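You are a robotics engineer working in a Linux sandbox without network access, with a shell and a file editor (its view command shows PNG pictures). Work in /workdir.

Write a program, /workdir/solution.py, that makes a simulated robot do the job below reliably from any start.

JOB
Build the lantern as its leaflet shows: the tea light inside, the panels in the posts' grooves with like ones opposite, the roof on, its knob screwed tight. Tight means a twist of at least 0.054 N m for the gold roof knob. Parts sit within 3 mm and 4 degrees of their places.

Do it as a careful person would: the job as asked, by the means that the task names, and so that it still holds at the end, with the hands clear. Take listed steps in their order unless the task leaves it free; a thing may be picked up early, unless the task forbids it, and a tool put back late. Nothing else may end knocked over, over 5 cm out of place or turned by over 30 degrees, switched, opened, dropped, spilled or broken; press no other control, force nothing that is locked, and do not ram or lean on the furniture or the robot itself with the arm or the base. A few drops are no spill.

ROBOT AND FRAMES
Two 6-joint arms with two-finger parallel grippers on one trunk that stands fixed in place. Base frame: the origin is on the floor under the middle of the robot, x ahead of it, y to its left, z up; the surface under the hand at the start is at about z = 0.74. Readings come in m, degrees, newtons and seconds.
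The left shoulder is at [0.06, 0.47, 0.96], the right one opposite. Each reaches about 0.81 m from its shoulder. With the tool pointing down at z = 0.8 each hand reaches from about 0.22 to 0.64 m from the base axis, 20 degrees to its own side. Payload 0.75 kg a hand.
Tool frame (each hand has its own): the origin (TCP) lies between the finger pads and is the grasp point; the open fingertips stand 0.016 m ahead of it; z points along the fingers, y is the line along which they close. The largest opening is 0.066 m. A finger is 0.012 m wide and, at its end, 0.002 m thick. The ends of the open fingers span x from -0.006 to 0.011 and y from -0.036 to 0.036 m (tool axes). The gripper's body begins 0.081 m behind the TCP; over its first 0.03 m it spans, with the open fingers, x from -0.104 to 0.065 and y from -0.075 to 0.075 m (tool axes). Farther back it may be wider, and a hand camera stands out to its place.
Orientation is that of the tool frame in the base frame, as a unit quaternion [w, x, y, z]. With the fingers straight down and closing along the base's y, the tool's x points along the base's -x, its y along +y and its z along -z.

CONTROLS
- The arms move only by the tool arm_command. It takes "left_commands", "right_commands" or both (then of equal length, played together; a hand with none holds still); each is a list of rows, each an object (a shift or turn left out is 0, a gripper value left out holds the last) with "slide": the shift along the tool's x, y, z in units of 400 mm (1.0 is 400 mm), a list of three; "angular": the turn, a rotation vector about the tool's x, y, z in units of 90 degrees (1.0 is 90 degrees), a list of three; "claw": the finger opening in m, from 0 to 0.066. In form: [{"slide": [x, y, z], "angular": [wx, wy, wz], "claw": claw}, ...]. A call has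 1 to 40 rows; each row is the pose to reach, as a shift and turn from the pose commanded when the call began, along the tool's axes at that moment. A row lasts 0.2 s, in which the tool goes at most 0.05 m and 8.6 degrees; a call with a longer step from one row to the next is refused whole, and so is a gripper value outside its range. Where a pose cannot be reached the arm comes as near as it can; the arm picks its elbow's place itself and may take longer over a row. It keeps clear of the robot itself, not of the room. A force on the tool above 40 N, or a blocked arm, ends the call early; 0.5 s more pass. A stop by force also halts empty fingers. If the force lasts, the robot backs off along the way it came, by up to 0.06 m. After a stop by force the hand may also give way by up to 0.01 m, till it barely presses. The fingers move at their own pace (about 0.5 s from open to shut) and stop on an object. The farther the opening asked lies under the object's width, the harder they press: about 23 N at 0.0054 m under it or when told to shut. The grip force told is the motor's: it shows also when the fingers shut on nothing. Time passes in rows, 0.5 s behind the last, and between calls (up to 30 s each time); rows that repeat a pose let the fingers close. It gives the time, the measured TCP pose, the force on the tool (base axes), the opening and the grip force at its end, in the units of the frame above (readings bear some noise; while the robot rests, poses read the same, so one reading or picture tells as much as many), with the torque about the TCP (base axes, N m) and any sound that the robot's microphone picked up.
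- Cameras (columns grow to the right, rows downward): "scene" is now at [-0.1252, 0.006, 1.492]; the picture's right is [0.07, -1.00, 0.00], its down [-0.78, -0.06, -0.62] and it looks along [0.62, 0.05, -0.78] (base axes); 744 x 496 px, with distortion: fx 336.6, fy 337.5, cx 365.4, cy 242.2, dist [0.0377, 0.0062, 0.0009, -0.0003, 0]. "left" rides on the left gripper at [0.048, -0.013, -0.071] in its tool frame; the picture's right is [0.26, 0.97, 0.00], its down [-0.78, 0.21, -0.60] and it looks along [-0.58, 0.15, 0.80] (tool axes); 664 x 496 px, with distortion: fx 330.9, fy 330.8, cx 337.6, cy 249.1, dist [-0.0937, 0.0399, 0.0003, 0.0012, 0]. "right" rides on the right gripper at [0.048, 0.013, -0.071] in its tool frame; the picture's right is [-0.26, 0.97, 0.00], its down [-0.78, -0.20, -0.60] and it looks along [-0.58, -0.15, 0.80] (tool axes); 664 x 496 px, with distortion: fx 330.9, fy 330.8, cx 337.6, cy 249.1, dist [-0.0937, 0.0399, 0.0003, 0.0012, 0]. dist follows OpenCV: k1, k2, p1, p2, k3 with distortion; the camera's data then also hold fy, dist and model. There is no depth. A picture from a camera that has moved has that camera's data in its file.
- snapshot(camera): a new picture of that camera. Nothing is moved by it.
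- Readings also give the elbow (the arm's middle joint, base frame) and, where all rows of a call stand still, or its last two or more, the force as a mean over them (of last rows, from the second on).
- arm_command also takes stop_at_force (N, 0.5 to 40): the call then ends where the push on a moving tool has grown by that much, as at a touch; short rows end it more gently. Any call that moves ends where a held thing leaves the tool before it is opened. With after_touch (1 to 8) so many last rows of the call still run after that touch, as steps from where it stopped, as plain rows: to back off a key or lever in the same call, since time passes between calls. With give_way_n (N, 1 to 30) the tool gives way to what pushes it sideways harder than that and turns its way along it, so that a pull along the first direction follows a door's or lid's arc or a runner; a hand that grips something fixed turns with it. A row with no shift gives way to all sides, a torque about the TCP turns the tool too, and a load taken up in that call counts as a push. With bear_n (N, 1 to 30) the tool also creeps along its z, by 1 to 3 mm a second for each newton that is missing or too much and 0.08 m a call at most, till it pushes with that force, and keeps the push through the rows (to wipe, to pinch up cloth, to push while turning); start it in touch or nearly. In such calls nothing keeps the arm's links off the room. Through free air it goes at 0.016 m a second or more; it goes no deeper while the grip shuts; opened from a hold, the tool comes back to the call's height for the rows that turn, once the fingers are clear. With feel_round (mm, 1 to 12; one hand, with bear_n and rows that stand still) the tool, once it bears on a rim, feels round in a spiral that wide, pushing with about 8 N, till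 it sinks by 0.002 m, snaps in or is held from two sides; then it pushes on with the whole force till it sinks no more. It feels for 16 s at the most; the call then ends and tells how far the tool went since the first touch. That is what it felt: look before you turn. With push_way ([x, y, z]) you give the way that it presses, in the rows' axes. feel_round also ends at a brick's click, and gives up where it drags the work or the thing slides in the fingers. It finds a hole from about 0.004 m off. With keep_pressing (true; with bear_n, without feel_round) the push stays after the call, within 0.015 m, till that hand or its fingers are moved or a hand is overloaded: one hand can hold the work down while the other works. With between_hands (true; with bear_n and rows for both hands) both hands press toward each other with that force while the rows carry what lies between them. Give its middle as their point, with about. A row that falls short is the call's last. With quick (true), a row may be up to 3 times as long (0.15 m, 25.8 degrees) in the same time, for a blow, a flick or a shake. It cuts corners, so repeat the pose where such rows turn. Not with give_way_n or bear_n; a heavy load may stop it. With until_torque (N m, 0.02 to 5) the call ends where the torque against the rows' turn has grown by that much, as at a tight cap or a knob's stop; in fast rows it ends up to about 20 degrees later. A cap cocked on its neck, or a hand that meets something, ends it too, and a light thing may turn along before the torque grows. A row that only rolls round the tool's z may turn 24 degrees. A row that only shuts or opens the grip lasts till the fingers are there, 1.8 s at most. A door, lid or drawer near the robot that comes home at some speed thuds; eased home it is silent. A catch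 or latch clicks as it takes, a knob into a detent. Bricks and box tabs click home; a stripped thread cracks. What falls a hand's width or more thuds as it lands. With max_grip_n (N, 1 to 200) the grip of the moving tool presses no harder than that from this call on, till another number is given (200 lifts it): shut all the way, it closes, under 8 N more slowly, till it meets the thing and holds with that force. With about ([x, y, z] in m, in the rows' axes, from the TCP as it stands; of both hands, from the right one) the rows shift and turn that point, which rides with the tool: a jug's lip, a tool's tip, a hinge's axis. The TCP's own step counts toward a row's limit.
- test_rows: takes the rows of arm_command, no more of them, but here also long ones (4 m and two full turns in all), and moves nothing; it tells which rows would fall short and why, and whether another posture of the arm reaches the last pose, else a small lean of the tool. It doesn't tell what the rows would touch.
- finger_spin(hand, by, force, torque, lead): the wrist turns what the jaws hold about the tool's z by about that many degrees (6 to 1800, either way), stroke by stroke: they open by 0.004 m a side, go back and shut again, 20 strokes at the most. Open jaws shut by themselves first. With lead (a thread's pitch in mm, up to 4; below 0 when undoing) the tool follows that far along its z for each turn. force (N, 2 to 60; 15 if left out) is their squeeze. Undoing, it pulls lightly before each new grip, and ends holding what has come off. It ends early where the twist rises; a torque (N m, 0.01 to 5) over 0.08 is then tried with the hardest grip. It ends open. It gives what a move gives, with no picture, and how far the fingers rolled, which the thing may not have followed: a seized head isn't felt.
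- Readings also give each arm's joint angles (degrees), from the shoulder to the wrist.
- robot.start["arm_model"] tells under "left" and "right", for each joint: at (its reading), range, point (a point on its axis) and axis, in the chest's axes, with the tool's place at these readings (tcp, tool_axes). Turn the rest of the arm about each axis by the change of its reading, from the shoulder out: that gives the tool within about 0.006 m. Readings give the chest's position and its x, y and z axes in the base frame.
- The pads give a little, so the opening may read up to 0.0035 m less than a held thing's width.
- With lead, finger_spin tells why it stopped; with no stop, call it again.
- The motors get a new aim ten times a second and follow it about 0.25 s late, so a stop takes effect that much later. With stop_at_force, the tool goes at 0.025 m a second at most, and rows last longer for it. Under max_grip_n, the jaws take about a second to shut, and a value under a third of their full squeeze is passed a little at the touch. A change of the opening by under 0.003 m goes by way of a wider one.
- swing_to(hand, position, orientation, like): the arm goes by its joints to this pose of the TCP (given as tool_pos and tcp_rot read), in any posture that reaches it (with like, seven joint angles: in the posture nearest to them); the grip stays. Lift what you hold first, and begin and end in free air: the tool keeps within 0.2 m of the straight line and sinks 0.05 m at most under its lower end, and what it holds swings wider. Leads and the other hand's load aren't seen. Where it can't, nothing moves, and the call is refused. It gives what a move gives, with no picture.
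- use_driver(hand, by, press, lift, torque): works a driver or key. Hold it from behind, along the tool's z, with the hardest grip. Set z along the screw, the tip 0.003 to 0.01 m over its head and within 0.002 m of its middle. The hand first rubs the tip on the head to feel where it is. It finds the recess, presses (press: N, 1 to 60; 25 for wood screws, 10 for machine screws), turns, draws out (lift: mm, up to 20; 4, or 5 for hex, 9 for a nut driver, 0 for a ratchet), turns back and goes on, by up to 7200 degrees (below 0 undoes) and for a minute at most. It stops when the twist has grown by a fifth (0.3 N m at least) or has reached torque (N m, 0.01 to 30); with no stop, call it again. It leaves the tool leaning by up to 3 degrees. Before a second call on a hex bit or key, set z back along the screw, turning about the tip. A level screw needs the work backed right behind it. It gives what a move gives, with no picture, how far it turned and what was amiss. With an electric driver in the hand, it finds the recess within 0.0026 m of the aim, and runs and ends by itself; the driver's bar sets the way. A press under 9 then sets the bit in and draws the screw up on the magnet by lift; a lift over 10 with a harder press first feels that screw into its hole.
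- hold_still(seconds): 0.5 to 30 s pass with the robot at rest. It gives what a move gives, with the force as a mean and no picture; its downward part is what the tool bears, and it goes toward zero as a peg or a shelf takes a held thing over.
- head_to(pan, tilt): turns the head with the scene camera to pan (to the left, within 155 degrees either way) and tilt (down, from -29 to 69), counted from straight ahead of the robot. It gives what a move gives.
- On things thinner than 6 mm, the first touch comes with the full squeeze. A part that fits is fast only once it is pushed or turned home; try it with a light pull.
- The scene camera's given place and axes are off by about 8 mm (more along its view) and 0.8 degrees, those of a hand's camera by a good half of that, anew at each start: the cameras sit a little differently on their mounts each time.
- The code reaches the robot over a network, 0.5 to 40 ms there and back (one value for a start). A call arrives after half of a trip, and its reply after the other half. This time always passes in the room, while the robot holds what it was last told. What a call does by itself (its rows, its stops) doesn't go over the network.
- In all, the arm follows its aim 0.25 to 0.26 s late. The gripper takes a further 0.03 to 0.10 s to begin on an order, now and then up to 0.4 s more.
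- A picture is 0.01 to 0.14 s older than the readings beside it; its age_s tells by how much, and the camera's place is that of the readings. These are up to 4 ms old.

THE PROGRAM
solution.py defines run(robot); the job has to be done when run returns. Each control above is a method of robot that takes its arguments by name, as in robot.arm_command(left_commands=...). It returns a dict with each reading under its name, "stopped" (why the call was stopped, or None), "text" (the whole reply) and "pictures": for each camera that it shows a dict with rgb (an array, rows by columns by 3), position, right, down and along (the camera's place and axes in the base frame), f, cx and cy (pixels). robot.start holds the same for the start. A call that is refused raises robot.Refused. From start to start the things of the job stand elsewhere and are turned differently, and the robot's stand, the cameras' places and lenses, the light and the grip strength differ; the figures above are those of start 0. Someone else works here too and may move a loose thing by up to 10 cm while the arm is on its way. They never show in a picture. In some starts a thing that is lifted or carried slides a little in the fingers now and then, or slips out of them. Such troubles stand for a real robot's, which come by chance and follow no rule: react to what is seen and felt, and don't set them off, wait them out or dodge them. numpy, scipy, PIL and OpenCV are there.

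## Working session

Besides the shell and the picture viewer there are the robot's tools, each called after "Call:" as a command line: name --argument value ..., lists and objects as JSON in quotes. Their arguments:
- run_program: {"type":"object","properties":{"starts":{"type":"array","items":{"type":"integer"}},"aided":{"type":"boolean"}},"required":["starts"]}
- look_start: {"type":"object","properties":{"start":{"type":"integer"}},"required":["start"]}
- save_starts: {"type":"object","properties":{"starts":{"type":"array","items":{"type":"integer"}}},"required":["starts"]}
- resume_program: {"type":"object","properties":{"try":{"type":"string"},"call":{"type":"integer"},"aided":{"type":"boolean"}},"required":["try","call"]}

Start 0 reads:
time_s: 0.0
left_tool_pos: [0.3455, 0.0773, 0.9658]
left_tcp_rot: [-0.004, 0.0, 1.0, 0.006]
left_ft_force: [0.2, -0.7, -1.1]
left_ft_torque: [0.03, -0.01, -0.01]
left_gripper_width: 0.0661
left_grip_force: 0.0
left_joint angles: [54.0, 27.3, 0.0, 69.2, 0.0, 84.4, 53.9]
left_elbow: [0.1718, 0.3149, 1.2003]
right_tool_pos: [0.3189, -0.1537, 1.03]
right_tcp_rot: [-0.003, -0.001, 1.0, -0.004]
right_ft_force: [-0.4, -0.3, 0.7]
right_ft_torque: [-0.04, 0.01, 0.0]
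right_gripper_width: 0.0659
right_grip_force: 0.0
right_joint angles: [50.7, 10.2, 0.0, 82.7, 0.0, 87.8, 50.5]
right_elbow: [0.1322, -0.3838, 1.247]
chest position: [-0.0, 0.0, 0.96]
chest axes: [[1.0, 0.0, 0.0], [0.0, 1.0, 0.0], [0.0, 0.0, 1.0]]
head pan, tilt: [4.2, 51.5]
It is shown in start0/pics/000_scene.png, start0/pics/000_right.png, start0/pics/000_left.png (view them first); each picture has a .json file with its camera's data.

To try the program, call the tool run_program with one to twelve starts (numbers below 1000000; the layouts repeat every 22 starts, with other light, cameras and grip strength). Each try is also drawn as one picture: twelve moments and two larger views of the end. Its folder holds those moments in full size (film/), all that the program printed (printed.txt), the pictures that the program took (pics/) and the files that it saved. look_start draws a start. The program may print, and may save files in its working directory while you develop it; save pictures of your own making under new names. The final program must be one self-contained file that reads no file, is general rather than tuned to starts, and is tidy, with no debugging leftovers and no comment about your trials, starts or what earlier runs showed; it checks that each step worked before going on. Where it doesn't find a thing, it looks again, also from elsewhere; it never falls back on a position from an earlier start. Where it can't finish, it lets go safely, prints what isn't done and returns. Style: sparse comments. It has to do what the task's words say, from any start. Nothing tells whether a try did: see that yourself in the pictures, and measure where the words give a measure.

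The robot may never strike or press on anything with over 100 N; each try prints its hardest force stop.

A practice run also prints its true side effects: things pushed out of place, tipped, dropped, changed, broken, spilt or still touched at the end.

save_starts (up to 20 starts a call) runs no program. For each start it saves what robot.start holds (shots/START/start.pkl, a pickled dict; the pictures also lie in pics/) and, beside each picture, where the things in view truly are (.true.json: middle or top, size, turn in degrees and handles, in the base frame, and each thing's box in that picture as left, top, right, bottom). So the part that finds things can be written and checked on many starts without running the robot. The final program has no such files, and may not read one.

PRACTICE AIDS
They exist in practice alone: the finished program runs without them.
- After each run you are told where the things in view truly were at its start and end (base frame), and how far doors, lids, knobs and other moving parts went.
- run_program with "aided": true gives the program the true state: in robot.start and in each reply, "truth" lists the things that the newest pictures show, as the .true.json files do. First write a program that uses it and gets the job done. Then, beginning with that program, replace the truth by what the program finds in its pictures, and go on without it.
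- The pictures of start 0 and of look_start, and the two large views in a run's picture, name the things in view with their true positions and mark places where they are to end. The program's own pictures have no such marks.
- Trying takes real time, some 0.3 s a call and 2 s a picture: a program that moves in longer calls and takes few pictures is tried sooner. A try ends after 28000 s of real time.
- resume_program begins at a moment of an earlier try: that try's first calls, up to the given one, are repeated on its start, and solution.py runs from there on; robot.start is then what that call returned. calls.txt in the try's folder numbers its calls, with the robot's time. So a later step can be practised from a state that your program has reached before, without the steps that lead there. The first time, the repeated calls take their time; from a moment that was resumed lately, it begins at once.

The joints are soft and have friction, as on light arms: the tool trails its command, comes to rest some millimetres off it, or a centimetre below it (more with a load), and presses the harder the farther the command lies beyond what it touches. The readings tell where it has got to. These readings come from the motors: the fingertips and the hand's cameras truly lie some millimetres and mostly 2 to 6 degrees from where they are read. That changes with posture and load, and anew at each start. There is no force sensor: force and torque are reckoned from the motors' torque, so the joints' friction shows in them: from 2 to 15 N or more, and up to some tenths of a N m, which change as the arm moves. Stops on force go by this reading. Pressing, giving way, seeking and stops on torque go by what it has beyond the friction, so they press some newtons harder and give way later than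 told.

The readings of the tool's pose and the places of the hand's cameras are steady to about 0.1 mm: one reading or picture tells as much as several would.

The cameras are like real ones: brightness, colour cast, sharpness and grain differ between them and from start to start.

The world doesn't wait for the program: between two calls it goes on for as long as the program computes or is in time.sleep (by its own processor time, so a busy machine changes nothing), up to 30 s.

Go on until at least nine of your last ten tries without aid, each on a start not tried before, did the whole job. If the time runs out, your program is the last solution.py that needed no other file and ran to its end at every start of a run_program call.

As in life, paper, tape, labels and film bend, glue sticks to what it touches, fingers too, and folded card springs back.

```bash
cd /workdir; ls -laR . | head -50; nproc; python3 -c "import sys, cv2, numpy, scipy; print(sys.version, cv2.__version__, numpy.__version__, scipy.__version__)"
```

```text
.:
total 16
drwxr-xr-x  4 agent agent 4096 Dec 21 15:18 .
drwxr-xr-x 22 root  root  4096 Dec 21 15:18 ..
drwxr-xr-x  2 agent agent 4096 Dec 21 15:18 pics
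drwxr-xr-x  3 agent agent 4096 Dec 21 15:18 start0

./pics:
total 8
drwxr-xr-x 2 agent agent 4096 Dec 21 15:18 .
drwxr-xr-x 4 agent agent 4096 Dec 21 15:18 ..

./start0:
total 12
drwxr-xr-x 3 agent agent 4096 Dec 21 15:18 .
drwxr-xr-x 4 agent agent 4096 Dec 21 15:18 ..
drwxr-xr-x 2 agent agent 4096 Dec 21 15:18 pics

./start0/pics:
total 1284
drwxr-xr-x 2 agent agent   4096 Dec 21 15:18 .
drwxr-xr-x 3 agent agent   4096 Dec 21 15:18 ..
-rw-r--r-- 1 agent agent    275 Jan  1  1970 000_left.json
-rw-r--r-- 1 agent agent 419610 Jan  1  1970 000_left.png
-rw-r--r-- 1 agent agent    278 Jan  1  1970 000_right.json
-rw-r--r-- 1 agent agent 410954 Jan  1  1970 000_right.png
-rw-r--r-- 1 agent agent    274 Jan  1  1970 000_scene.json
-rw-r--r-- 1 agent agent 456187 Jan  1  1970 000_scene.png
2
3.13.15 (main, Aug  5 2026, 12:25:43) [GCC 15.3.0] 4.12.0 2.3.5 1.16.1
```

View /workdir/start0/pics/000_scene.png

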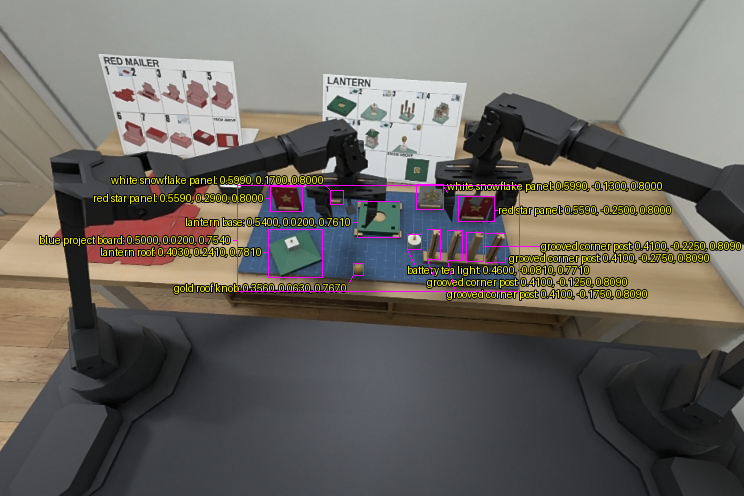

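View /workdir/start0/pics/000_right.png

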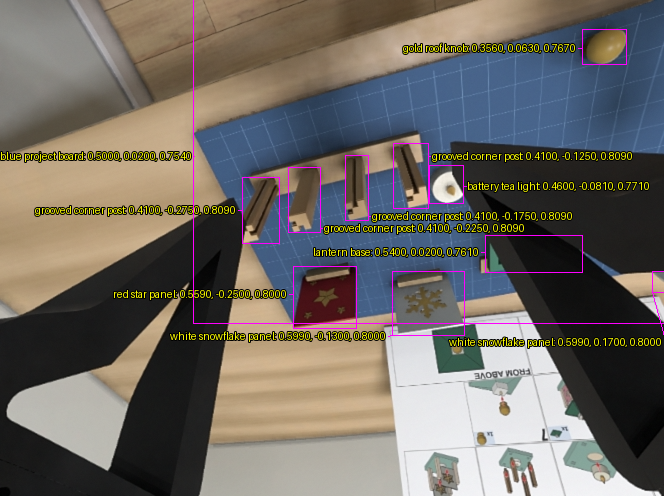

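View /workdir/start0/pics/000_left.png

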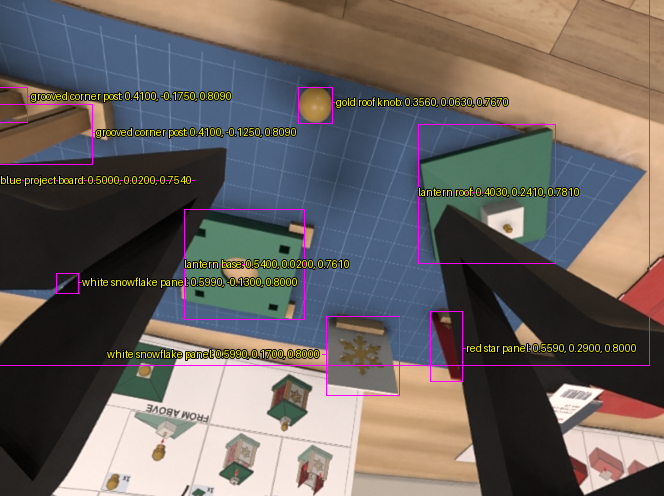

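Call:
save_starts --starts '[0,1,2,3,4,5,6,7,8,9,10,11,12,13,14,15,16,17,18,19]'

```text
shots/0: start.pkl, pics/000_scene.true.json, pics/000_right.true.json, pics/000_left.true.json
shots/1: start.pkl, pics/000_scene.true.json, pics/000_right.true.json, pics/000_left.true.json
shots/2: start.pkl, pics/000_scene.true.json, pics/000_right.true.json, pics/000_left.true.json
shots/3: start.pkl, pics/000_scene.true.json, pics/000_right.true.json, pics/000_left.true.json
shots/4: start.pkl, pics/000_scene.true.json, pics/000_right.true.json, pics/000_left.true.json
shots/5: start.pkl, pics/000_scene.true.json, pics/000_right.true.json, pics/000_left.true.json
shots/6: start.pkl, pics/000_scene.true.json, pics/000_right.true.json, pics/000_left.true.json
shots/7: start.pkl, pics/000_scene.true.json, pics/000_right.true.json, pics/000_left.true.json
shots/8: start.pkl, pics/000_scene.true.json, pics/000_right.true.json, pics/000_left.true.json
shots/9: start.pkl, pics/000_scene.true.json, pics/000_right.true.json, pics/000_left.true.json
shots/10: start.pkl, pics/000_scene.true.json, pics/000_right.true.json, pics/000_left.true.json
shots/11: start.pkl, pics/000_scene.true.json, pics/000_right.true.json, pics/000_left.true.json
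shots/12: start.pkl, pics/000_scene.true.json, pics/000_right.true.json, pics/000_left.true.json
shots/13: start.pkl, pics/000_scene.true.json, pics/000_right.true.json, pics/000_left.true.json
shots/14: start.pkl, pics/000_scene.true.json, pics/000_right.true.json, pics/000_left.true.json
shots/15: start.pkl, pics/000_scene.true.json, pics/000_right.true.json, pics/000_left.true.json
shots/16: start.pkl, pics/000_scene.true.json, pics/000_right.true.json, pics/000_left.true.json
shots/17: start.pkl, pics/000_scene.true.json, pics/000_right.true.json, pics/000_left.true.json
shots/18: start.pkl, pics/000_scene.true.json, pics/000_right.true.json, pics/000_left.true.json
shots/19: start.pkl, pics/000_scene.true.json, pics/000_right.true.json, pics/000_left.true.json
```

```bash
cd /workdir; cat start0/pics/*.json; ls -R shots | head -40
```

```text
{"position": [0.2981, 0.0641, 1.036], "right": [-0.2558, 0.9667, 0.0128], "down": [0.7804, 0.1986, 0.5929], "along": [0.5706, 0.1616, -0.8052], "f": 330.9, "cx": 337.6, "cy": 249.1, "fy": 330.8, "dist": [-0.0937, 0.0399, 0.0003, 0.0012, 0], "model": "radial", "age_s": 0.015}{"position": [0.2719, -0.1412, 1.1018], "right": [0.2531, 0.9674, -0.0118], "down": [0.7809, -0.1971, 0.5927], "along": [0.5711, -0.1592, -0.8053], "f": 330.9, "cx": 337.6, "cy": 249.1, "fy": 330.8, "dist": [-0.0937, 0.0399, 0.0003, 0.0012, 0], "model": "radial", "age_s": 0.02}{"position": [-0.1252, 0.006, 1.492], "right": [0.0732, -0.9973, 0.0], "down": [-0.7805, -0.0573, -0.6225], "along": [0.6208, 0.0456, -0.7826], "f": 336.6, "cx": 365.4, "cy": 242.2, "fy": 337.5, "dist": [0.0377, 0.0062, 0.0009, -0.0003, 0], "model": "radial", "age_s": 0.05}shots:
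0
1
10
11
12
13
14
15
16
17
18
19
2
3
4
5
6
7
8
9

shots/0:
pics
start.pkl

shots/0/pics:
000_left.json
000_left.png
000_left.true.json
000_right.json
000_right.png
000_right.true.json
000_scene.json
000_scene.png
000_scene.true.json

shots/1:
pics
start.pkl
```

```bash
cd /workdir; cat shots/0/pics/000_scene.true.json; echo; python3 -c "
import pickle
d=pickle.load(open('shots/0/start.pkl','rb'))
for k,v in d.items():
    if k=='pictures':
        for c,p in v.items(): print(c,{a:(b.shape if a=='rgb' else b) for a,b in p.items()})
    else: print(k,':',v)
"
```

```text
{"time_s": 0.0, "things": [{"name": "battery tea light", "centre": [0.46, -0.081, 0.771], "size": [0.038, 0.038, 0.038], "yaw": 3.0, "tilt": 0, "foot_top_z": [0.752, 0.79], "box": [407, 234, 421, 249]}, {"name": "grooved corner post", "centre": [0.41, -0.125, 0.809], "size": [0.016, 0.016, 0.113], "yaw": 0.0, "tilt": 0, "foot_top_z": [0.753, 0.866], "box": [427, 229, 440, 259]}, {"name": "grooved corner post", "centre": [0.41, -0.175, 0.809], "size": [0.016, 0.016, 0.113], "yaw": 0.0, "tilt": 0, "foot_top_z": [0.753, 0.866], "box": [447, 230, 462, 260]}, {"name": "grooved corner post", "centre": [0.41, -0.225, 0.809], "size": [0.016, 0.016, 0.113], "yaw": 90.0, "tilt": 0, "foot_top_z": [0.753, 0.866], "box": [466, 232, 483, 261]}, {"name": "grooved corner post", "centre": [0.41, -0.275, 0.809], "size": [0.016, 0.016, 0.113], "yaw": -90.0, "tilt": 0, "foot_top_z": [0.753, 0.866], "box": [485, 233, 505, 262]}, {"name": "white snowflake panel", "centre": [0.599, 0.17, 0.8], "size": [0.077, 0.003, 0.096], "yaw": -90.0, "tilt": 1, "foot_top_z": [0.752, 0.848], "box": [330, 190, 343, 204]}, {"name": "red star panel", "centre": [0.559, -0.25, 0.8], "size": [0.077, 0.003, 0.096], "yaw": -90.0, "tilt": 1, "foot_top_z":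 [0.752, 0.848], "box": [458, 196, 494, 221]}, {"name": "white snowflake panel", "centre": [0.599, -0.13, 0.8], "size": [0.077, 0.003, 0.096], "yaw": -90.0, "tilt": 1, "foot_top_z": [0.752, 0.848], "box": [416, 184, 443, 209]}, {"name": "red star panel", "centre": [0.559, 0.29, 0.8], "size": [0.077, 0.003, 0.096], "yaw": -90.0, "tilt": 1, "foot_top_z": [0.752, 0.848], "box": [270, 186, 302, 211]}, {"name": "lantern roof", "centre": [0.403, 0.241, 0.781], "size": [0.114, 0.114, 0.059], "yaw": -149.0, "tilt": 0, "foot_top_z": [0.752, 0.811], "box": [268, 229, 322, 277]}, {"name": "gold roof knob", "centre": [0.356, 0.063, 0.767], "size": [0.025, 0.025, 0.031], "yaw": -175.0, "tilt": 0, "foot_top_z": [0.752, 0.783], "box": [353, 263, 363, 275]}, {"name": "blue project board", "centre": [0.5, 0.02, 0.754], "size": [0.72, 0.33, 0.028], "yaw": -90.0, "tilt": 0, "foot_top_z": [0.74, 0.768], "box": [237, 185, 519, 291]}, {"name": "lantern base", "centre": [0.54, 0.02, 0.761], "size": [0.116, 0.116, 0.018], "yaw": -90.0, "tilt": 0, "foot_top_z": [0.752, 0.77], "box": [357, 201, 399, 237]}]}
stopped : None
text : time_s: 0.0
left_tool_pos: [0.3455, 0.0773, 0.9658]
left_tcp_rot: [-0.004, 0.0, 1.0, 0.006]
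left_ft_force: [0.2, -0.7, -1.1]
left_ft_torque: [0.03, -0.01, -0.01]
left_gripper_width: 0.0661
left_grip_force: 0.0
left_joint angles: [54.0, 27.3, 0.0, 69.2, 0.0, 84.4, 53.9]
left_elbow: [0.1718, 0.3149, 1.2003]
right_tool_pos: [0.3189, -0.1537, 1.03]
right_tcp_rot: [-0.003, -0.001, 1.0, -0.004]
right_ft_force: [-0.4, -0.3, 0.7]
right_ft_torque: [-0.04, 0.01, 0.0]
right_gripper_width: 0.0659
right_grip_force: 0.0
right_joint angles: [50.7, 10.2, 0.0, 82.7, 0.0, 87.8, 50.5]
right_elbow: [0.1322, -0.3838, 1.247]
chest position: [-0.0, 0.0, 0.96]
chest axes: [[1.0, 0.0, 0.0], [0.0, 1.0, 0.0], [0.0, 0.0, 1.0]]
head pan, tilt: [4.2, 51.5]
time_s : 0.0
left_tool_pos : [0.3455, 0.0773, 0.9658]
left_tcp_rot : [-0.004, 0.0, 1.0, 0.006]
left_ft_force : [0.2, -0.7, -1.1]
left_ft_torque : [0.03, -0.01, -0.01]
left_gripper_width : 0.0661
left_grip_force : 0.0
left_joint angles : [54.0, 27.3, 0.0, 69.2, 0.0, 84.4, 53.9]
left_elbow : [0.1718, 0.3149, 1.2003]
right_tool_pos : [0.3189, -0.1537, 1.03]
right_tcp_rot : [-0.003, -0.001, 1.0, -0.004]
right_ft_force : [-0.4, -0.3, 0.7]
right_ft_torque : [-0.04, 0.01, 0.0]
right_gripper_width : 0.0659
right_grip_force : 0.0
right_joint angles : [50.7, 10.2, 0.0, 82.7, 0.0, 87.8, 50.5]
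right_elbow : [0.1322, -0.3838, 1.247]
chest position : [-0.0, 0.0, 0.96]
chest axes : [[1.0, 0.0, 0.0], [0.0, 1.0, 0.0], [0.0, 0.0, 1.0]]
head pan, tilt : [4.2, 51.5]
scene {'position': array([-0.1252,  0.006 ,  1.492 ]), 'right': array([ 0.0732, -0.9973,  0.    ]), 'down': array([-0.7805, -0.0573, -0.6225]), 'along': array([ 0.6208,  0.0456, -0.7826]), 'f': 336.6, 'cx': 365.4, 'cy': 242.2, 'fy': 337.5, 'dist': array([ 0.0377,  0.0062,  0.0009, -0.0003,  0.    ]), 'model': 'radial', 'age_s': 0.05, 'rgb': (496, 744, 3)}
right {'position': array([ 0.2719, -0.1412,  1.1018]), 'right': array([ 0.2531,  0.9674, -0.0118]), 'down': array([ 0.7809, -0.1971,  0.5927]), 'along': array([ 0.5711, -0.1592, -0.8053]), 'f': 330.9, 'cx': 337.6, 'cy': 249.1, 'fy': 330.8, 'dist': array([-0.0937,  0.0399,  0.0003,  0.0012,  0.    ]), 'model': 'radial', 'age_s': 0.02, 'rgb': (496, 664, 3)}
left {'position': array([0.2981, 0.0641, 1.036 ]), 'right': array([-0.2558,  0.9667,  0.0128]), 'down': array([0.7804, 0.1986, 0.5929]), 'along': array([ 0.5706,  0.1616, -0.8052]), 'f': 330.9, 'cx': 337.6, 'cy': 249.1, 'fy': 330.8, 'dist': array([-0.0937,  0.0399,  0.0003,  0.0012,  0.    ]), 'model': 'radial', 'age_s': 0.015, 'rgb': (496, 664, 3)}
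arm_model : {'left': {'at': [54.01, 27.27, 0.0, 69.22, 0.0, 84.36, 53.92], 'range': [[-175.0, 175.0], [-104.0, 70.0], [0.0, 0.0], [2.0, 178.0], [-175.0, 175.0], [-105.0, 126.0], [-175.0, 175.0]], 'point': [[0.06, 0.47, -0.048], [0.06, 0.47, 0.0], [0.06, 0.47, 0.0], [0.1719, 0.316, 0.2394], [0.2886, 0.1552, 0.2168], [0.347, 0.0748, 0.2055], [0.3461, 0.076, 0.1007]], 'axis': [[0.0, 0.0, -1.0], [0.8091, 0.5876, 0.0], [0.0, 0.0, 0.0], [0.8091, 0.5876, 0.0], [-0.5838, 0.804, 0.1131], [0.8091, 0.5876, 0.0], [0.0087, -0.012, 0.9999]], 'slides': [False, False, False, False, False, False, False], 'tcp': [0.3454, 0.0772, 0.0057], 'tool_axes': [[-1.0, 0.0007, 0.0079], [0.0008, 0.9999, 0.012], [-0.0079, 0.012, -0.9999]]}, 'right': {'at': [50.69, 10.17, 0.0, 82.71, 0.04, 87.84, 50.52], 'range': [[-175.0, 175.0], [-104.0, 70.0], [0.0, 0.0], [2.0, 178.0], [-175.0, 175.0], [-105.0, 126.0], [-175.0, 175.0]], 'point': [[0.06, -0.47, -0.0481], [0.06, -0.47, 0.0], [0.06, -0.47, 0.0], [0.1307, -0.3837, 0.2848], [0.2572, -0.2291, 0.2747], [0.3205, -0.1518, 0.2697], [0.3196, -0.1528, 0.165]], 'axis': [[0.0, 0.0, 1.0], [-0.7738, 0.6335, 0.0], [0.0, 0.0, 0.0], [-0.7738, 0.6335, 0.0], [0.6327, 0.7728, -0.0502], [-0.7737, 0.6335, 0.0007], [-0.0085, -0.0092, -0.9999]], 'slides': [False, False, False, False, False, False, False], 'tcp': [0.3189, -0.1537, 0.07], 'tool_axes': [[-1.0, -0.0021, 0.0077], [-0.0022, 1.0, -0.0092], [-0.0077, -0.0092, -0.9999]]}}
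```

Call:
save_starts --starts '[20,21,22,23]'

```text
shots/20: start.pkl, pics/000_scene.true.json, pics/000_right.true.json, pics/000_left.true.json
shots/21: start.pkl, pics/000_scene.true.json, pics/000_right.true.json, pics/000_left.true.json
shots/22: start.pkl, pics/000_scene.true.json, pics/000_right.true.json, pics/000_left.true.json
shots/23: start.pkl, pics/000_scene.true.json, pics/000_right.true.json, pics/000_left.true.json
```

```bash
cd /workdir; python3 -c "
import json,pickle,glob
for s in range(24):
    th={}
    for c in ['scene','left','right']:
        for t in json.load(open(f'shots/{s}/pics/000_{c}.true.json'))['things']:
            th[(t['name'],tuple(t['centre']))]=t
    d=pickle.load(open(f'shots/{s}/start.pkl','rb'))
    print('== start',s,d['left_tool_pos'],d['right_tool_pos'],d['head pan, tilt'],d['chest position'], d['arm_model']['left']['point'][0])
    for k in sorted(th):
        t=th[k]; print('   ',t['name'],t['centre'],t['size'],t['yaw'],t['tilt'],t['foot_top_z'], {a:b for a,b in t.items() if a not in ('name','centre','size','yaw','tilt','foot_top_z','box')} or '')
" > /tmp/l.txt; head -120 /tmp/l.txt
```

```text
== start 0 [0.3455, 0.0773, 0.9658] [0.3189, -0.1537, 1.03] [4.2, 51.5] [-0.0, 0.0, 0.96] [0.06, 0.47, -0.048]
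    battery tea light [0.46, -0.081, 0.771] [0.038, 0.038, 0.038] 3.0 0 [0.752, 0.79] 
    blue project board [0.5, 0.02, 0.754] [0.72, 0.33, 0.028] -90.0 0 [0.74, 0.768] 
    gold roof knob [0.356, 0.063, 0.767] [0.025, 0.025, 0.031] -175.0 0 [0.752, 0.783] 
    grooved corner post [0.41, -0.275, 0.809] [0.016, 0.016, 0.113] -90.0 0 [0.753, 0.866] 
    grooved corner post [0.41, -0.225, 0.809] [0.016, 0.016, 0.113] 90.0 0 [0.753, 0.866] 
    grooved corner post [0.41, -0.175, 0.809] [0.016, 0.016, 0.113] 0.0 0 [0.753, 0.866] 
    grooved corner post [0.41, -0.125, 0.809] [0.016, 0.016, 0.113] 0.0 0 [0.753, 0.866] 
    lantern base [0.54, 0.02, 0.761] [0.116, 0.116, 0.018] -90.0 0 [0.752, 0.77] 
    lantern roof [0.403, 0.241, 0.781] [0.114, 0.114, 0.059] -149.0 0 [0.752, 0.811] 
    red star panel [0.559, -0.25, 0.8] [0.077, 0.003, 0.096] -90.0 1 [0.752, 0.848] 
    red star panel [0.559, 0.29, 0.8] [0.077, 0.003, 0.096] -90.0 1 [0.752, 0.848] 
    white snowflake panel [0.599, -0.13, 0.8] [0.077, 0.003, 0.096] -90.0 1 [0.752, 0.848] 
    white snowflake panel [0.599, 0.17, 0.8] [0.077, 0.003, 0.096] -90.0 1 [0.752, 0.848] 
== start 1 [0.2751, 0.093, 1.0655] [0.3679, -0.1979, 1.0356] [0.9, 59.4] [-0.0, 0.0, 0.9602] [0.06, 0.47, -0.048]
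    battery tea light [0.426, 0.222, 0.771] [0.038, 0.038, 0.038] 3.0 0 [0.752, 0.79] 
    blue project board [0.4, 0.02, 0.754] [0.72, 0.33, 0.028] -90.0 0 [0.74, 0.768] 
    gold roof knob [0.558, 0.13, 0.767] [0.025, 0.025, 0.031] -53.0 0 [0.752, 0.783] 
    grooved corner post [0.31, -0.275, 0.809] [0.016, 0.016, 0.113] -90.0 0 [0.753, 0.866] 
    grooved corner post [0.31, -0.225, 0.809] [0.016, 0.016, 0.113] 90.0 0 [0.753, 0.866] 
    grooved corner post [0.31, -0.175, 0.809] [0.016, 0.016, 0.113] 0.0 0 [0.753, 0.866] 
    grooved corner post [0.31, -0.125, 0.809] [0.016, 0.016, 0.113] 0.0 0 [0.753, 0.866] 
    lantern base [0.44, 0.02, 0.761] [0.116, 0.116, 0.018] -90.0 0 [0.752, 0.77] 
    lantern leaflet [0.723, -0.087, 0.873] [0.42, 0.193, 0.265] -95.0 0 [0.74, 1.005] 
    lantern roof [0.334, 0.23, 0.781] [0.114, 0.114, 0.059] -87.0 0 [0.752, 0.811] 
    red star panel [0.459, -0.25, 0.8] [0.077, 0.003, 0.096] -90.0 1 [0.752, 0.848] 
    red star panel [0.459, 0.29, 0.8] [0.077, 0.003, 0.096] -90.0 1 [0.752, 0.848] 
    white snowflake panel [0.499, -0.13, 0.8] [0.077, 0.003, 0.096] -90.0 1 [0.752, 0.848] 
    white snowflake panel [0.499, 0.17, 0.8] [0.077, 0.003, 0.096] -90.0 1 [0.752, 0.848] 
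== start 2 [0.3396, 0.1013, 1.0277] [0.2959, -0.1948, 1.0936] [13.6, 58.1] [0.0, 0.0, 0.9599] [0.06, 0.47, -0.048]
    address label [0.576, 0.41, 0.815] [0.06, 0.085, 0.0] -90.0 0 [0.814, 0.816] 
    battery tea light [0.607, 0.207, 0.771] [0.038, 0.038, 0.038] 91.0 0 [0.752, 0.79] 
    blue project board [0.45, -0.03, 0.754] [0.72, 0.33, 0.028] -90.0 0 [0.74, 0.768] 
    gold roof knob [0.372, 0.123, 0.767] [0.025, 0.025, 0.031] -35.0 0 [0.752, 0.783] 
    grooved corner post [0.36, -0.325, 0.809] [0.016, 0.016, 0.113] -90.0 0 [0.753, 0.866] 
    grooved corner post [0.36, -0.275, 0.809] [0.016, 0.016, 0.113] 90.0 0 [0.753, 0.866] 
    grooved corner post [0.36, -0.225, 0.809] [0.016, 0.016, 0.113] 0.0 0 [0.753, 0.866] 
    grooved corner post [0.36, -0.175, 0.809] [0.016, 0.016, 0.113] 0.0 0 [0.753, 0.866] 
    lantern base [0.49, -0.03, 0.761] [0.116, 0.116, 0.018] -90.0 0 [0.752, 0.77] 
    lantern roof [0.378, 0.288, 0.781] [0.114, 0.114, 0.059] -132.0 0 [0.752, 0.811] 
    red star panel [0.509, -0.3, 0.8] [0.077, 0.003, 0.096] -90.0 1 [0.752, 0.848] 
    red star panel [0.509, 0.24, 0.8] [0.077, 0.003, 0.096] -90.0 1 [0.752, 0.848] 
    white snowflake panel [0.549, -0.18, 0.8] [0.077, 0.003, 0.096] -90.0 1 [0.752, 0.848] 
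    white snowflake panel [0.549, 0.12, 0.8] [0.077, 0.003, 0.096] -90.0 1 [0.752, 0.848] 
== start 3 [0.2787, 0.082, 1.0501] [0.4425, -0.3815, 1.0433] [3.0, 51.6] [-0.0001, 0.0002, 0.9599] [0.06, 0.47, -0.048]
    battery tea light [0.31, 0.047, 0.771] [0.038, 0.038, 0.038] -52.0 0 [0.752, 0.79] 
    blue project board [0.45, -0.03, 0.754] [0.72, 0.33, 0.028] -90.0 0 [0.74, 0.768] 
    gold roof knob [0.614, -0.083, 0.767] [0.025, 0.025, 0.031] -60.0 0 [0.752, 0.783] 
    grooved corner post [0.36, -0.325, 0.809] [0.016, 0.016, 0.113] -90.0 0 [0.753, 0.866] 
    grooved corner post [0.36, -0.275, 0.809] [0.016, 0.016, 0.113] 90.0 0 [0.753, 0.866] 
    grooved corner post [0.36, -0.225, 0.809] [0.016, 0.016, 0.113] 0.0 0 [0.753, 0.866] 
    grooved corner post [0.36, -0.175, 0.809] [0.016, 0.016, 0.113] 0.0 0 [0.753, 0.866] 
    lantern base [0.49, -0.03, 0.761] [0.116, 0.116, 0.018] -90.0 0 [0.752, 0.77] 
    lantern roof [0.404, 0.248, 0.781] [0.114, 0.114, 0.059] 79.0 0 [0.752, 0.811] 
    red star panel [0.509, -0.3, 0.8] [0.077, 0.003, 0.096] -90.0 1 [0.752, 0.848] 
    red star panel [0.509, 0.24, 0.8] [0.077, 0.003, 0.096] -90.0 1 [0.752, 0.848] 
    white snowflake panel [0.549, -0.18, 0.8] [0.077, 0.003, 0.096] -90.0 1 [0.752, 0.848] 
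    white snowflake panel [0.549, 0.12, 0.8] [0.077, 0.003, 0.096] -90.0 1 [0.752, 0.848] 
== start 4 [0.3487, 0.0579, 1.007] [0.3526, -0.225, 1.0832] [3.3, 49.4] [-0.0002, 0.0001, 0.96] [0.06, 0.47, -0.048]
    battery tea light [0.37, -0.117, 0.765] [0.038, 0.038, 0.038] 124.0 28 [0.736, 0.795] 
    blue project board [0.55, 0.02, 0.754] [0.72, 0.33, 0.028] -90.0 0 [0.74, 0.768] 
    gold roof knob [0.649, -0.22, 0.767] [0.025, 0.025, 0.031] -120.0 0 [0.752, 0.783] 
    grooved corner post [0.46, -0.275, 0.809] [0.016, 0.016, 0.113] -90.0 0 [0.753, 0.866] 
    grooved corner post [0.46, -0.225, 0.809] [0.016, 0.016, 0.113] 90.0 0 [0.753, 0.866] 
    grooved corner post [0.46, -0.175, 0.809] [0.016, 0.016, 0.113] 0.0 0 [0.753, 0.866] 
    grooved corner post [0.46, -0.125, 0.809] [0.016, 0.016, 0.113] 0.0 0 [0.753, 0.866] 
    lantern base [0.59, 0.02, 0.761] [0.116, 0.116, 0.018] -90.0 0 [0.752, 0.77] 
    lantern roof [0.514, 0.341, 0.781] [0.114, 0.114, 0.059] 93.0 0 [0.752, 0.811] 
    red star panel [0.609, -0.25, 0.8] [0.077, 0.003, 0.096] -90.0 1 [0.752, 0.848] 
    red star panel [0.609, 0.29, 0.8] [0.077, 0.003, 0.096] -90.0 1 [0.752, 0.848] 
    white snowflake panel [0.649, -0.13, 0.8] [0.077, 0.003, 0.096] -90.0 1 [0.752, 0.848] 
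    white snowflake panel [0.649, 0.17, 0.8] [0.077, 0.003, 0.096] -90.0 1 [0.752, 0.848] 
== start 5 [0.3474, 0.0671, 1.0245] [0.3465, -0.2354, 1.081] [4.0, 50.3] [-0.0, 0.0001, 0.96] [0.06, 0.47, -0.048]
    battery tea light [0.445, 0.147, 0.771] [0.038, 0.038, 0.038] 145.0 0 [0.752, 0.79] 
    blue project board [0.45, -0.03, 0.754] [0.72, 0.33, 0.028] -90.0 0 [0.74, 0.768] 
    gold roof knob [0.441, -0.144, 0.767] [0.025, 0.025, 0.031] -36.0 0 [0.752, 0.783] 
    grooved corner post [0.36, -0.325, 0.809] [0.016, 0.016, 0.113] -90.0 0 [0.753, 0.866] 
    grooved corner post [0.36, -0.275, 0.809] [0.016, 0.016, 0.113] 90.0 0 [0.753, 0.866] 
    grooved corner post [0.36, -0.225, 0.809] [0.016, 0.016, 0.113] 0.0 0 [0.753, 0.866] 
    grooved corner post [0.36, -0.175, 0.809] [0.016, 0.016, 0.113] 0.0 0 [0.753, 0.866] 
    lantern base [0.49, -0.03, 0.761] [0.116, 0.116, 0.018] -90.0 0 [0.752, 0.77] 
    lantern roof [0.378, 0.293, 0.781] [0.114, 0.114, 0.059] -40.0 0 [0.752, 0.811] 
    red star panel [0.509, -0.3, 0.8] [0.077, 0.003, 0.096] -90.0 1 [0.752, 0.848] 
    red star panel [0.509, 0.24, 0.8] [0.077, 0.003, 0.096] -90.0 1 [0.752, 0.848] 
    white snowflake panel [0.549, -0.18, 0.8] [0.077, 0.003, 0.096] -90.0 1 [0.752, 0.848] 
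    white snowflake panel [0.549, 0.12, 0.8] [0.077, 0.003, 0.096] -90.0 1 [0.752, 0.848] 
== start 6 [0.3433, 0.0855, 1.0178] [0.3647, -0.2053, 1.0494] [-3.1, 60.6] [-0.0001, -0.0, 0.9601] [0.06, 0.47, -0.0481]
    battery tea light [0.319, 0.194, 0.765] [0.038, 0.038, 0.038] 52.0 27 [0.736, 0.794] 
    blue project board [0.5, -0.03, 0.754] [0.72, 0.33, 0.028] -90.0 0 [0.74, 0.768] 
    gold roof knob [0.369, 0.125, 0.767] [0.025, 0.025, 0.031] -68.0 0 [0.752, 0.783] 
    grooved corner post [0.41, -0.325, 0.809] [0.016, 0.016, 0.113] -90.0 0 [0.753, 0.866] 
    grooved corner post [0.41, -0.275, 0.809] [0.016, 0.016, 0.113] 90.0 0 [0.753, 0.866] 
    grooved corner post [0.41, -0.225, 0.809] [0.016, 0.016, 0.113] 0.0 0 [0.753, 0.866] 
    grooved corner post [0.41, -0.175, 0.809] [0.016, 0.016, 0.113] 0.0 0 [0.753, 0.866] 
    lantern base [0.54, -0.03, 0.761] [0.116, 0.116, 0.018] -90.0 0 [0.752, 0.77] 
    lantern roof [0.465, 0.229, 0.781] [0.114, 0.114, 0.059] 114.0 0 [0.752, 0.811] 
    red star panel [0.559, -0.3, 0.8] [0.077, 0.003, 0.096] -90.0 1 [0.752, 0.848] 
    red star panel [0.559, 0.24, 0.8] [0.077, 0.003, 0.096] -90.0 1 [0.752, 0.848] 
    white snowflake panel [0.599, -0.18, 0.8] [0.077, 0.003, 0.096] -90.0 1 [0.752, 0.848] 
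    white snowflake panel [0.599, 0.12, 0.8] [0.077, 0.003, 0.096] -90.0 1 [0.752, 0.848] 
== start 7 [0.3271, 0.1358, 1.0417] [0.3224, -0.1464, 1.0602] [5.5, 58.2] [-0.0, -0.0, 0.96] [0.06, 0.47, -0.048]
    battery tea light [0.463, 0.179, 0.771] [0.038, 0.038, 0.038] 41.0 0 [0.752, 0.79] 
    blue project board [0.45, 0.07, 0.754] [0.72, 0.33, 0.028] -90.0 0 [0.74, 0.768] 
    gold roof knob [0.603, 0.165, 0.767] [0.025, 0.025, 0.031] 135.0 0 [0.752, 0.783] 
    grooved corner post [0.36, -0.225, 0.809] [0.016, 0.016, 0.113] -90.0 0 [0.753, 0.866] 
    grooved corner post [0.36, -0.175, 0.809] [0.016, 0.016, 0.113] 90.0 0 [0.753, 0.866] 
    grooved corner post [0.36, -0.125, 0.809] [0.016, 0.016, 0.113] 0.0 0 [0.753, 0.866] 
    grooved corner post [0.36, -0.075, 0.809] [0.016, 0.016, 0.113] 0.0 0 [0.753, 0.866] 
    lantern base [0.49, 0.07, 0.761] [0.116, 0.116, 0.018] -90.0 0 [0.752, 0.77] 
    lantern roof [0.336, 0.37, 0.781] [0.114, 0.114, 0.059] 54.0 0 [0.752, 0.811] 
    red star panel [0.509, -0.2, 0.8] [0.077, 0.003, 0.096] -90.0 1 [0.752, 0.848] 
    red star panel [0.509, 0.34, 0.8] [0.077, 0.003, 0.096] -90.0 1 [0.752, 0.848] 
    white snowflake panel [0.549, -0.08, 0.8] [0.077, 0.003, 0.096] -90.0 1 [0.752, 0.848] 
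    white snowflake panel [0.549, 0.22, 0.8] [0.077, 0.003, 0.096] -90.0 1 [0.752, 0.848] 
== start 8 [0.3444, 0.0804, 0.9658] [0.3081, -0.1751, 1.0863] [9.9, 53.2] [0.0001, 0.0001, 0.96] [0.06, 0.47, -0.048]
    battery tea light [0.318, -0.082, 0.765] [0.038, 0.038, 0.038] -173.0 26 [0.739, 0.791] 
    blue project board [0.5, 0.02, 0.754] [0.72, 0.33, 0.028] -90.0 0 [0.74, 0.768] 
    gold roof knob [0.506, 0.137, 0.767] [0.025, 0.025, 0.031] 137.0 0 [0.752, 0.783] 
    grooved corner post [0.41, -0.275, 0.809] [0.016, 0.016, 0.113] -90.0 0 [0.753, 0.866] 
    grooved corner post [0.41, -0.225, 0.809] [0.016, 0.016, 0.113] 90.0 0 [0.753, 0.866] Traceback (most recent call last):
  File "<string>", line 11, in <module>
    t=th[k]; print('   ',t['name'],t['centre'],t['size'],t['yaw'],t['tilt'],t['foot_top_z'], {a:b for a,b in t.items() if a not in ('name','centre','size','yaw','tilt','foot_top_z','box')} or '')
                                               ~^^^^^^^^
KeyError: 'size'
```

```bash
cd /workdir; mkdir -p dev; python3 -c "
import cv2,numpy as np
for k in range(2):
    ims=[cv2.imread(f'shots/{s}/pics/000_scene.png')[30:330,80:680] for s in range(12*k,12*k+12)]
    ims=[cv2.putText(im.copy(),str(12*k+i),(5,25),0,0.9,(0,0,255),2) for i,im in enumerate(ims)]
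    g=np.vstack([np.hstack(ims[i*3:i*3+3]) for i in range(4)])
    cv2.imwrite(f'dev/grid{k}.png',g)
"
```

```text
(no output)
```

```bash
cd /workdir; python3 -c "
import json,pickle,glob
for s in range(24):
    th={}
    for c in ['scene','left','right']:
        for t in json.load(open(f'shots/{s}/pics/000_{c}.true.json'))['things']:
            if 'centre' not in t: print(s,t); continue
            th[(t['name'],tuple(t['centre']))]=t
    out=f'{s:2d}'
    for n in ['lantern base','battery tea light','gold roof knob','lantern roof']:
        for k,t in th.items():
            if k[0]==n: out+=f\" | {n.split()[-1]} {t['centre']} {t.get('yaw')} t{t.get('tilt')}\"
    b=[t for k,t in th.items() if k[0]=='blue project board'][0]
    print(out,'board',b['centre'][:2],b['yaw'])
    for k,t in th.items():
        if k[0] not in ['lantern base','battery tea light','gold roof knob','lantern roof','blue project board'] and 'panel' not in k[0] and 'post' not in k[0]: print('      ',t)
    print('      ',[(round(t['centre'][0]-b['centre'][0],3),round(t['centre'][1]-b['centre'][1],3),t['yaw'],k[0][0]) for k,t in sorted(th.items()) if 'panel' in k[0] or 'post' in k[0]])
"
```

```text
 0 | base [0.54, 0.02, 0.761] -90.0 t0 | light [0.46, -0.081, 0.771] 3.0 t0 | knob [0.356, 0.063, 0.767] -175.0 t0 | roof [0.403, 0.241, 0.781] -149.0 t0 board [0.5, 0.02] -90.0
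       [(-0.09, -0.295, -90.0, 'g'), (-0.09, -0.245, 90.0, 'g'), (-0.09, -0.195, 0.0, 'g'), (-0.09, -0.145, 0.0, 'g'), (0.059, -0.27, -90.0, 'r'), (0.059, 0.27, -90.0, 'r'), (0.099, -0.15, -90.0, 'w'), (0.099, 0.15, -90.0, 'w')]
 1 | base [0.44, 0.02, 0.761] -90.0 t0 | light [0.426, 0.222, 0.771] 3.0 t0 | knob [0.558, 0.13, 0.767] -53.0 t0 | roof [0.334, 0.23, 0.781] -87.0 t0 board [0.4, 0.02] -90.0
       {'name': 'lantern leaflet', 'centre': [0.723, -0.087, 0.873], 'size': [0.42, 0.193, 0.265], 'yaw': -95.0, 'tilt': 0, 'foot_top_z': [0.74, 1.005], 'box': [333, 231, 684, 489]}
       [(-0.09, -0.295, -90.0, 'g'), (-0.09, -0.245, 90.0, 'g'), (-0.09, -0.195, 0.0, 'g'), (-0.09, -0.145, 0.0, 'g'), (0.059, -0.27, -90.0, 'r'), (0.059, 0.27, -90.0, 'r'), (0.099, -0.15, -90.0, 'w'), (0.099, 0.15, -90.0, 'w')]
 2 | base [0.49, -0.03, 0.761] -90.0 t0 | light [0.607, 0.207, 0.771] 91.0 t0 | knob [0.372, 0.123, 0.767] -35.0 t0 | roof [0.378, 0.288, 0.781] -132.0 t0 board [0.45, -0.03] -90.0
       {'name': 'address label', 'centre': [0.576, 0.41, 0.815], 'size': [0.06, 0.085, 0.0], 'yaw': -90.0, 'tilt': 0, 'foot_top_z': [0.814, 0.816]}
       [(-0.09, -0.295, -90.0, 'g'), (-0.09, -0.245, 90.0, 'g'), (-0.09, -0.195, 0.0, 'g'), (-0.09, -0.145, 0.0, 'g'), (0.059, -0.27, -90.0, 'r'), (0.059, 0.27, -90.0, 'r'), (0.099, -0.15, -90.0, 'w'), (0.099, 0.15, -90.0, 'w')]
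 3 | base [0.49, -0.03, 0.761] -90.0 t0 | light [0.31, 0.047, 0.771] -52.0 t0 | knob [0.614, -0.083, 0.767] -60.0 t0 | roof [0.404, 0.248, 0.781] 79.0 t0 board [0.45, -0.03] -90.0
       [(-0.09, -0.295, -90.0, 'g'), (-0.09, -0.245, 90.0, 'g'), (-0.09, -0.195, 0.0, 'g'), (-0.09, -0.145, 0.0, 'g'), (0.059, -0.27, -90.0, 'r'), (0.059, 0.27, -90.0, 'r'), (0.099, -0.15, -90.0, 'w'), (0.099, 0.15, -90.0, 'w')]
 4 | base [0.59, 0.02, 0.761] -90.0 t0 | light [0.37, -0.117, 0.765] 124.0 t28 | knob [0.649, -0.22, 0.767] -120.0 t0 | roof [0.514, 0.341, 0.781] 93.0 t0 board [0.55, 0.02] -90.0
       [(-0.09, -0.295, -90.0, 'g'), (-0.09, -0.245, 90.0, 'g'), (-0.09, -0.195, 0.0, 'g'), (-0.09, -0.145, 0.0, 'g'), (0.059, -0.27, -90.0, 'r'), (0.059, 0.27, -90.0, 'r'), (0.099, -0.15, -90.0, 'w'), (0.099, 0.15, -90.0, 'w')]
 5 | base [0.49, -0.03, 0.761] -90.0 t0 | light [0.445, 0.147, 0.771] 145.0 t0 | knob [0.441, -0.144, 0.767] -36.0 t0 | roof [0.378, 0.293, 0.781] -40.0 t0 board [0.45, -0.03] -90.0
       [(-0.09, -0.295, -90.0, 'g'), (-0.09, -0.245, 90.0, 'g'), (-0.09, -0.195, 0.0, 'g'), (-0.09, -0.145, 0.0, 'g'), (0.059, -0.27, -90.0, 'r'), (0.059, 0.27, -90.0, 'r'), (0.099, -0.15, -90.0, 'w'), (0.099, 0.15, -90.0, 'w')]
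 6 | base [0.54, -0.03, 0.761] -90.0 t0 | light [0.319, 0.194, 0.765] 52.0 t27 | knob [0.369, 0.125, 0.767] -68.0 t0 | roof [0.465, 0.229, 0.781] 114.0 t0 board [0.5, -0.03] -90.0
       [(-0.09, -0.295, -90.0, 'g'), (-0.09, -0.245, 90.0, 'g'), (-0.09, -0.195, 0.0, 'g'), (-0.09, -0.145, 0.0, 'g'), (0.059, -0.27, -90.0, 'r'), (0.059, 0.27, -90.0, 'r'), (0.099, -0.15, -90.0, 'w'), (0.099, 0.15, -90.0, 'w')]
 7 | base [0.49, 0.07, 0.761] -90.0 t0 | light [0.463, 0.179, 0.771] 41.0 t0 | knob [0.603, 0.165, 0.767] 135.0 t0 | roof [0.336, 0.37, 0.781] 54.0 t0 board [0.45, 0.07] -90.0
       [(-0.09, -0.295, -90.0, 'g'), (-0.09, -0.245, 90.0, 'g'), (-0.09, -0.195, 0.0, 'g'), (-0.09, -0.145, 0.0, 'g'), (0.059, -0.27, -90.0, 'r'), (0.059, 0.27, -90.0, 'r'), (0.099, -0.15, -90.0, 'w'), (0.099, 0.15, -90.0, 'w')]
 8 | base [0.54, 0.02, 0.761] -90.0 t0 | light [0.318, -0.082, 0.765] -173.0 t26 | knob [0.506, 0.137, 0.767] 137.0 t0 | roof [0.391, 0.241, 0.781] 175.0 t0 board [0.5, 0.02] -90.0
       [(-0.09, -0.295, -90.0, 'g'), (-0.09, -0.245, 90.0, 'g'), (-0.09, -0.195, 0.0, 'g'), (-0.09, -0.145, 0.0, 'g'), (0.059, -0.27, -90.0, 'r'), (0.059, 0.27, -90.0, 'r'), (0.099, -0.15, -90.0, 'w'), (0.099, 0.15, -90.0, 'w')]
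 9 | base [0.49, 0.07, 0.761] -90.0 t0 | light [0.388, 0.087, 0.771] -37.0 t0 | knob [0.436, -0.133, 0.767] -48.0 t0 | roof [0.33, 0.327, 0.781] -77.0 t0 board [0.45, 0.07] -90.0
       {'name': 'lantern leaflet', 'centre': [0.771, -0.042, 0.873], 'size': [0.42, 0.193, 0.265], 'yaw': -83.0, 'tilt': 0, 'foot_top_z': [0.74, 1.005], 'box': [359, 291, 640, 507]}
       [(-0.09, -0.295, -90.0, 'g'), (-0.09, -0.245, 90.0, 'g'), (-0.09, -0.195, 0.0, 'g'), (-0.09, -0.145, 0.0, 'g'), (0.059, -0.27, -90.0, 'r'), (0.059, 0.27, -90.0, 'r'), (0.099, -0.15, -90.0, 'w'), (0.099, 0.15, -90.0, 'w')]Traceback (most recent call last):
  File "<string>", line 13, in <module>
    b=[t for k,t in th.items() if k[0]=='blue project board'][0]
      ~~~~~~~~~~~~~~~~~~~~~~~~~~~~~~~~~~~~~~~~~~~~~~~~~~~~~~~^^^
IndexError: list index out of range
```

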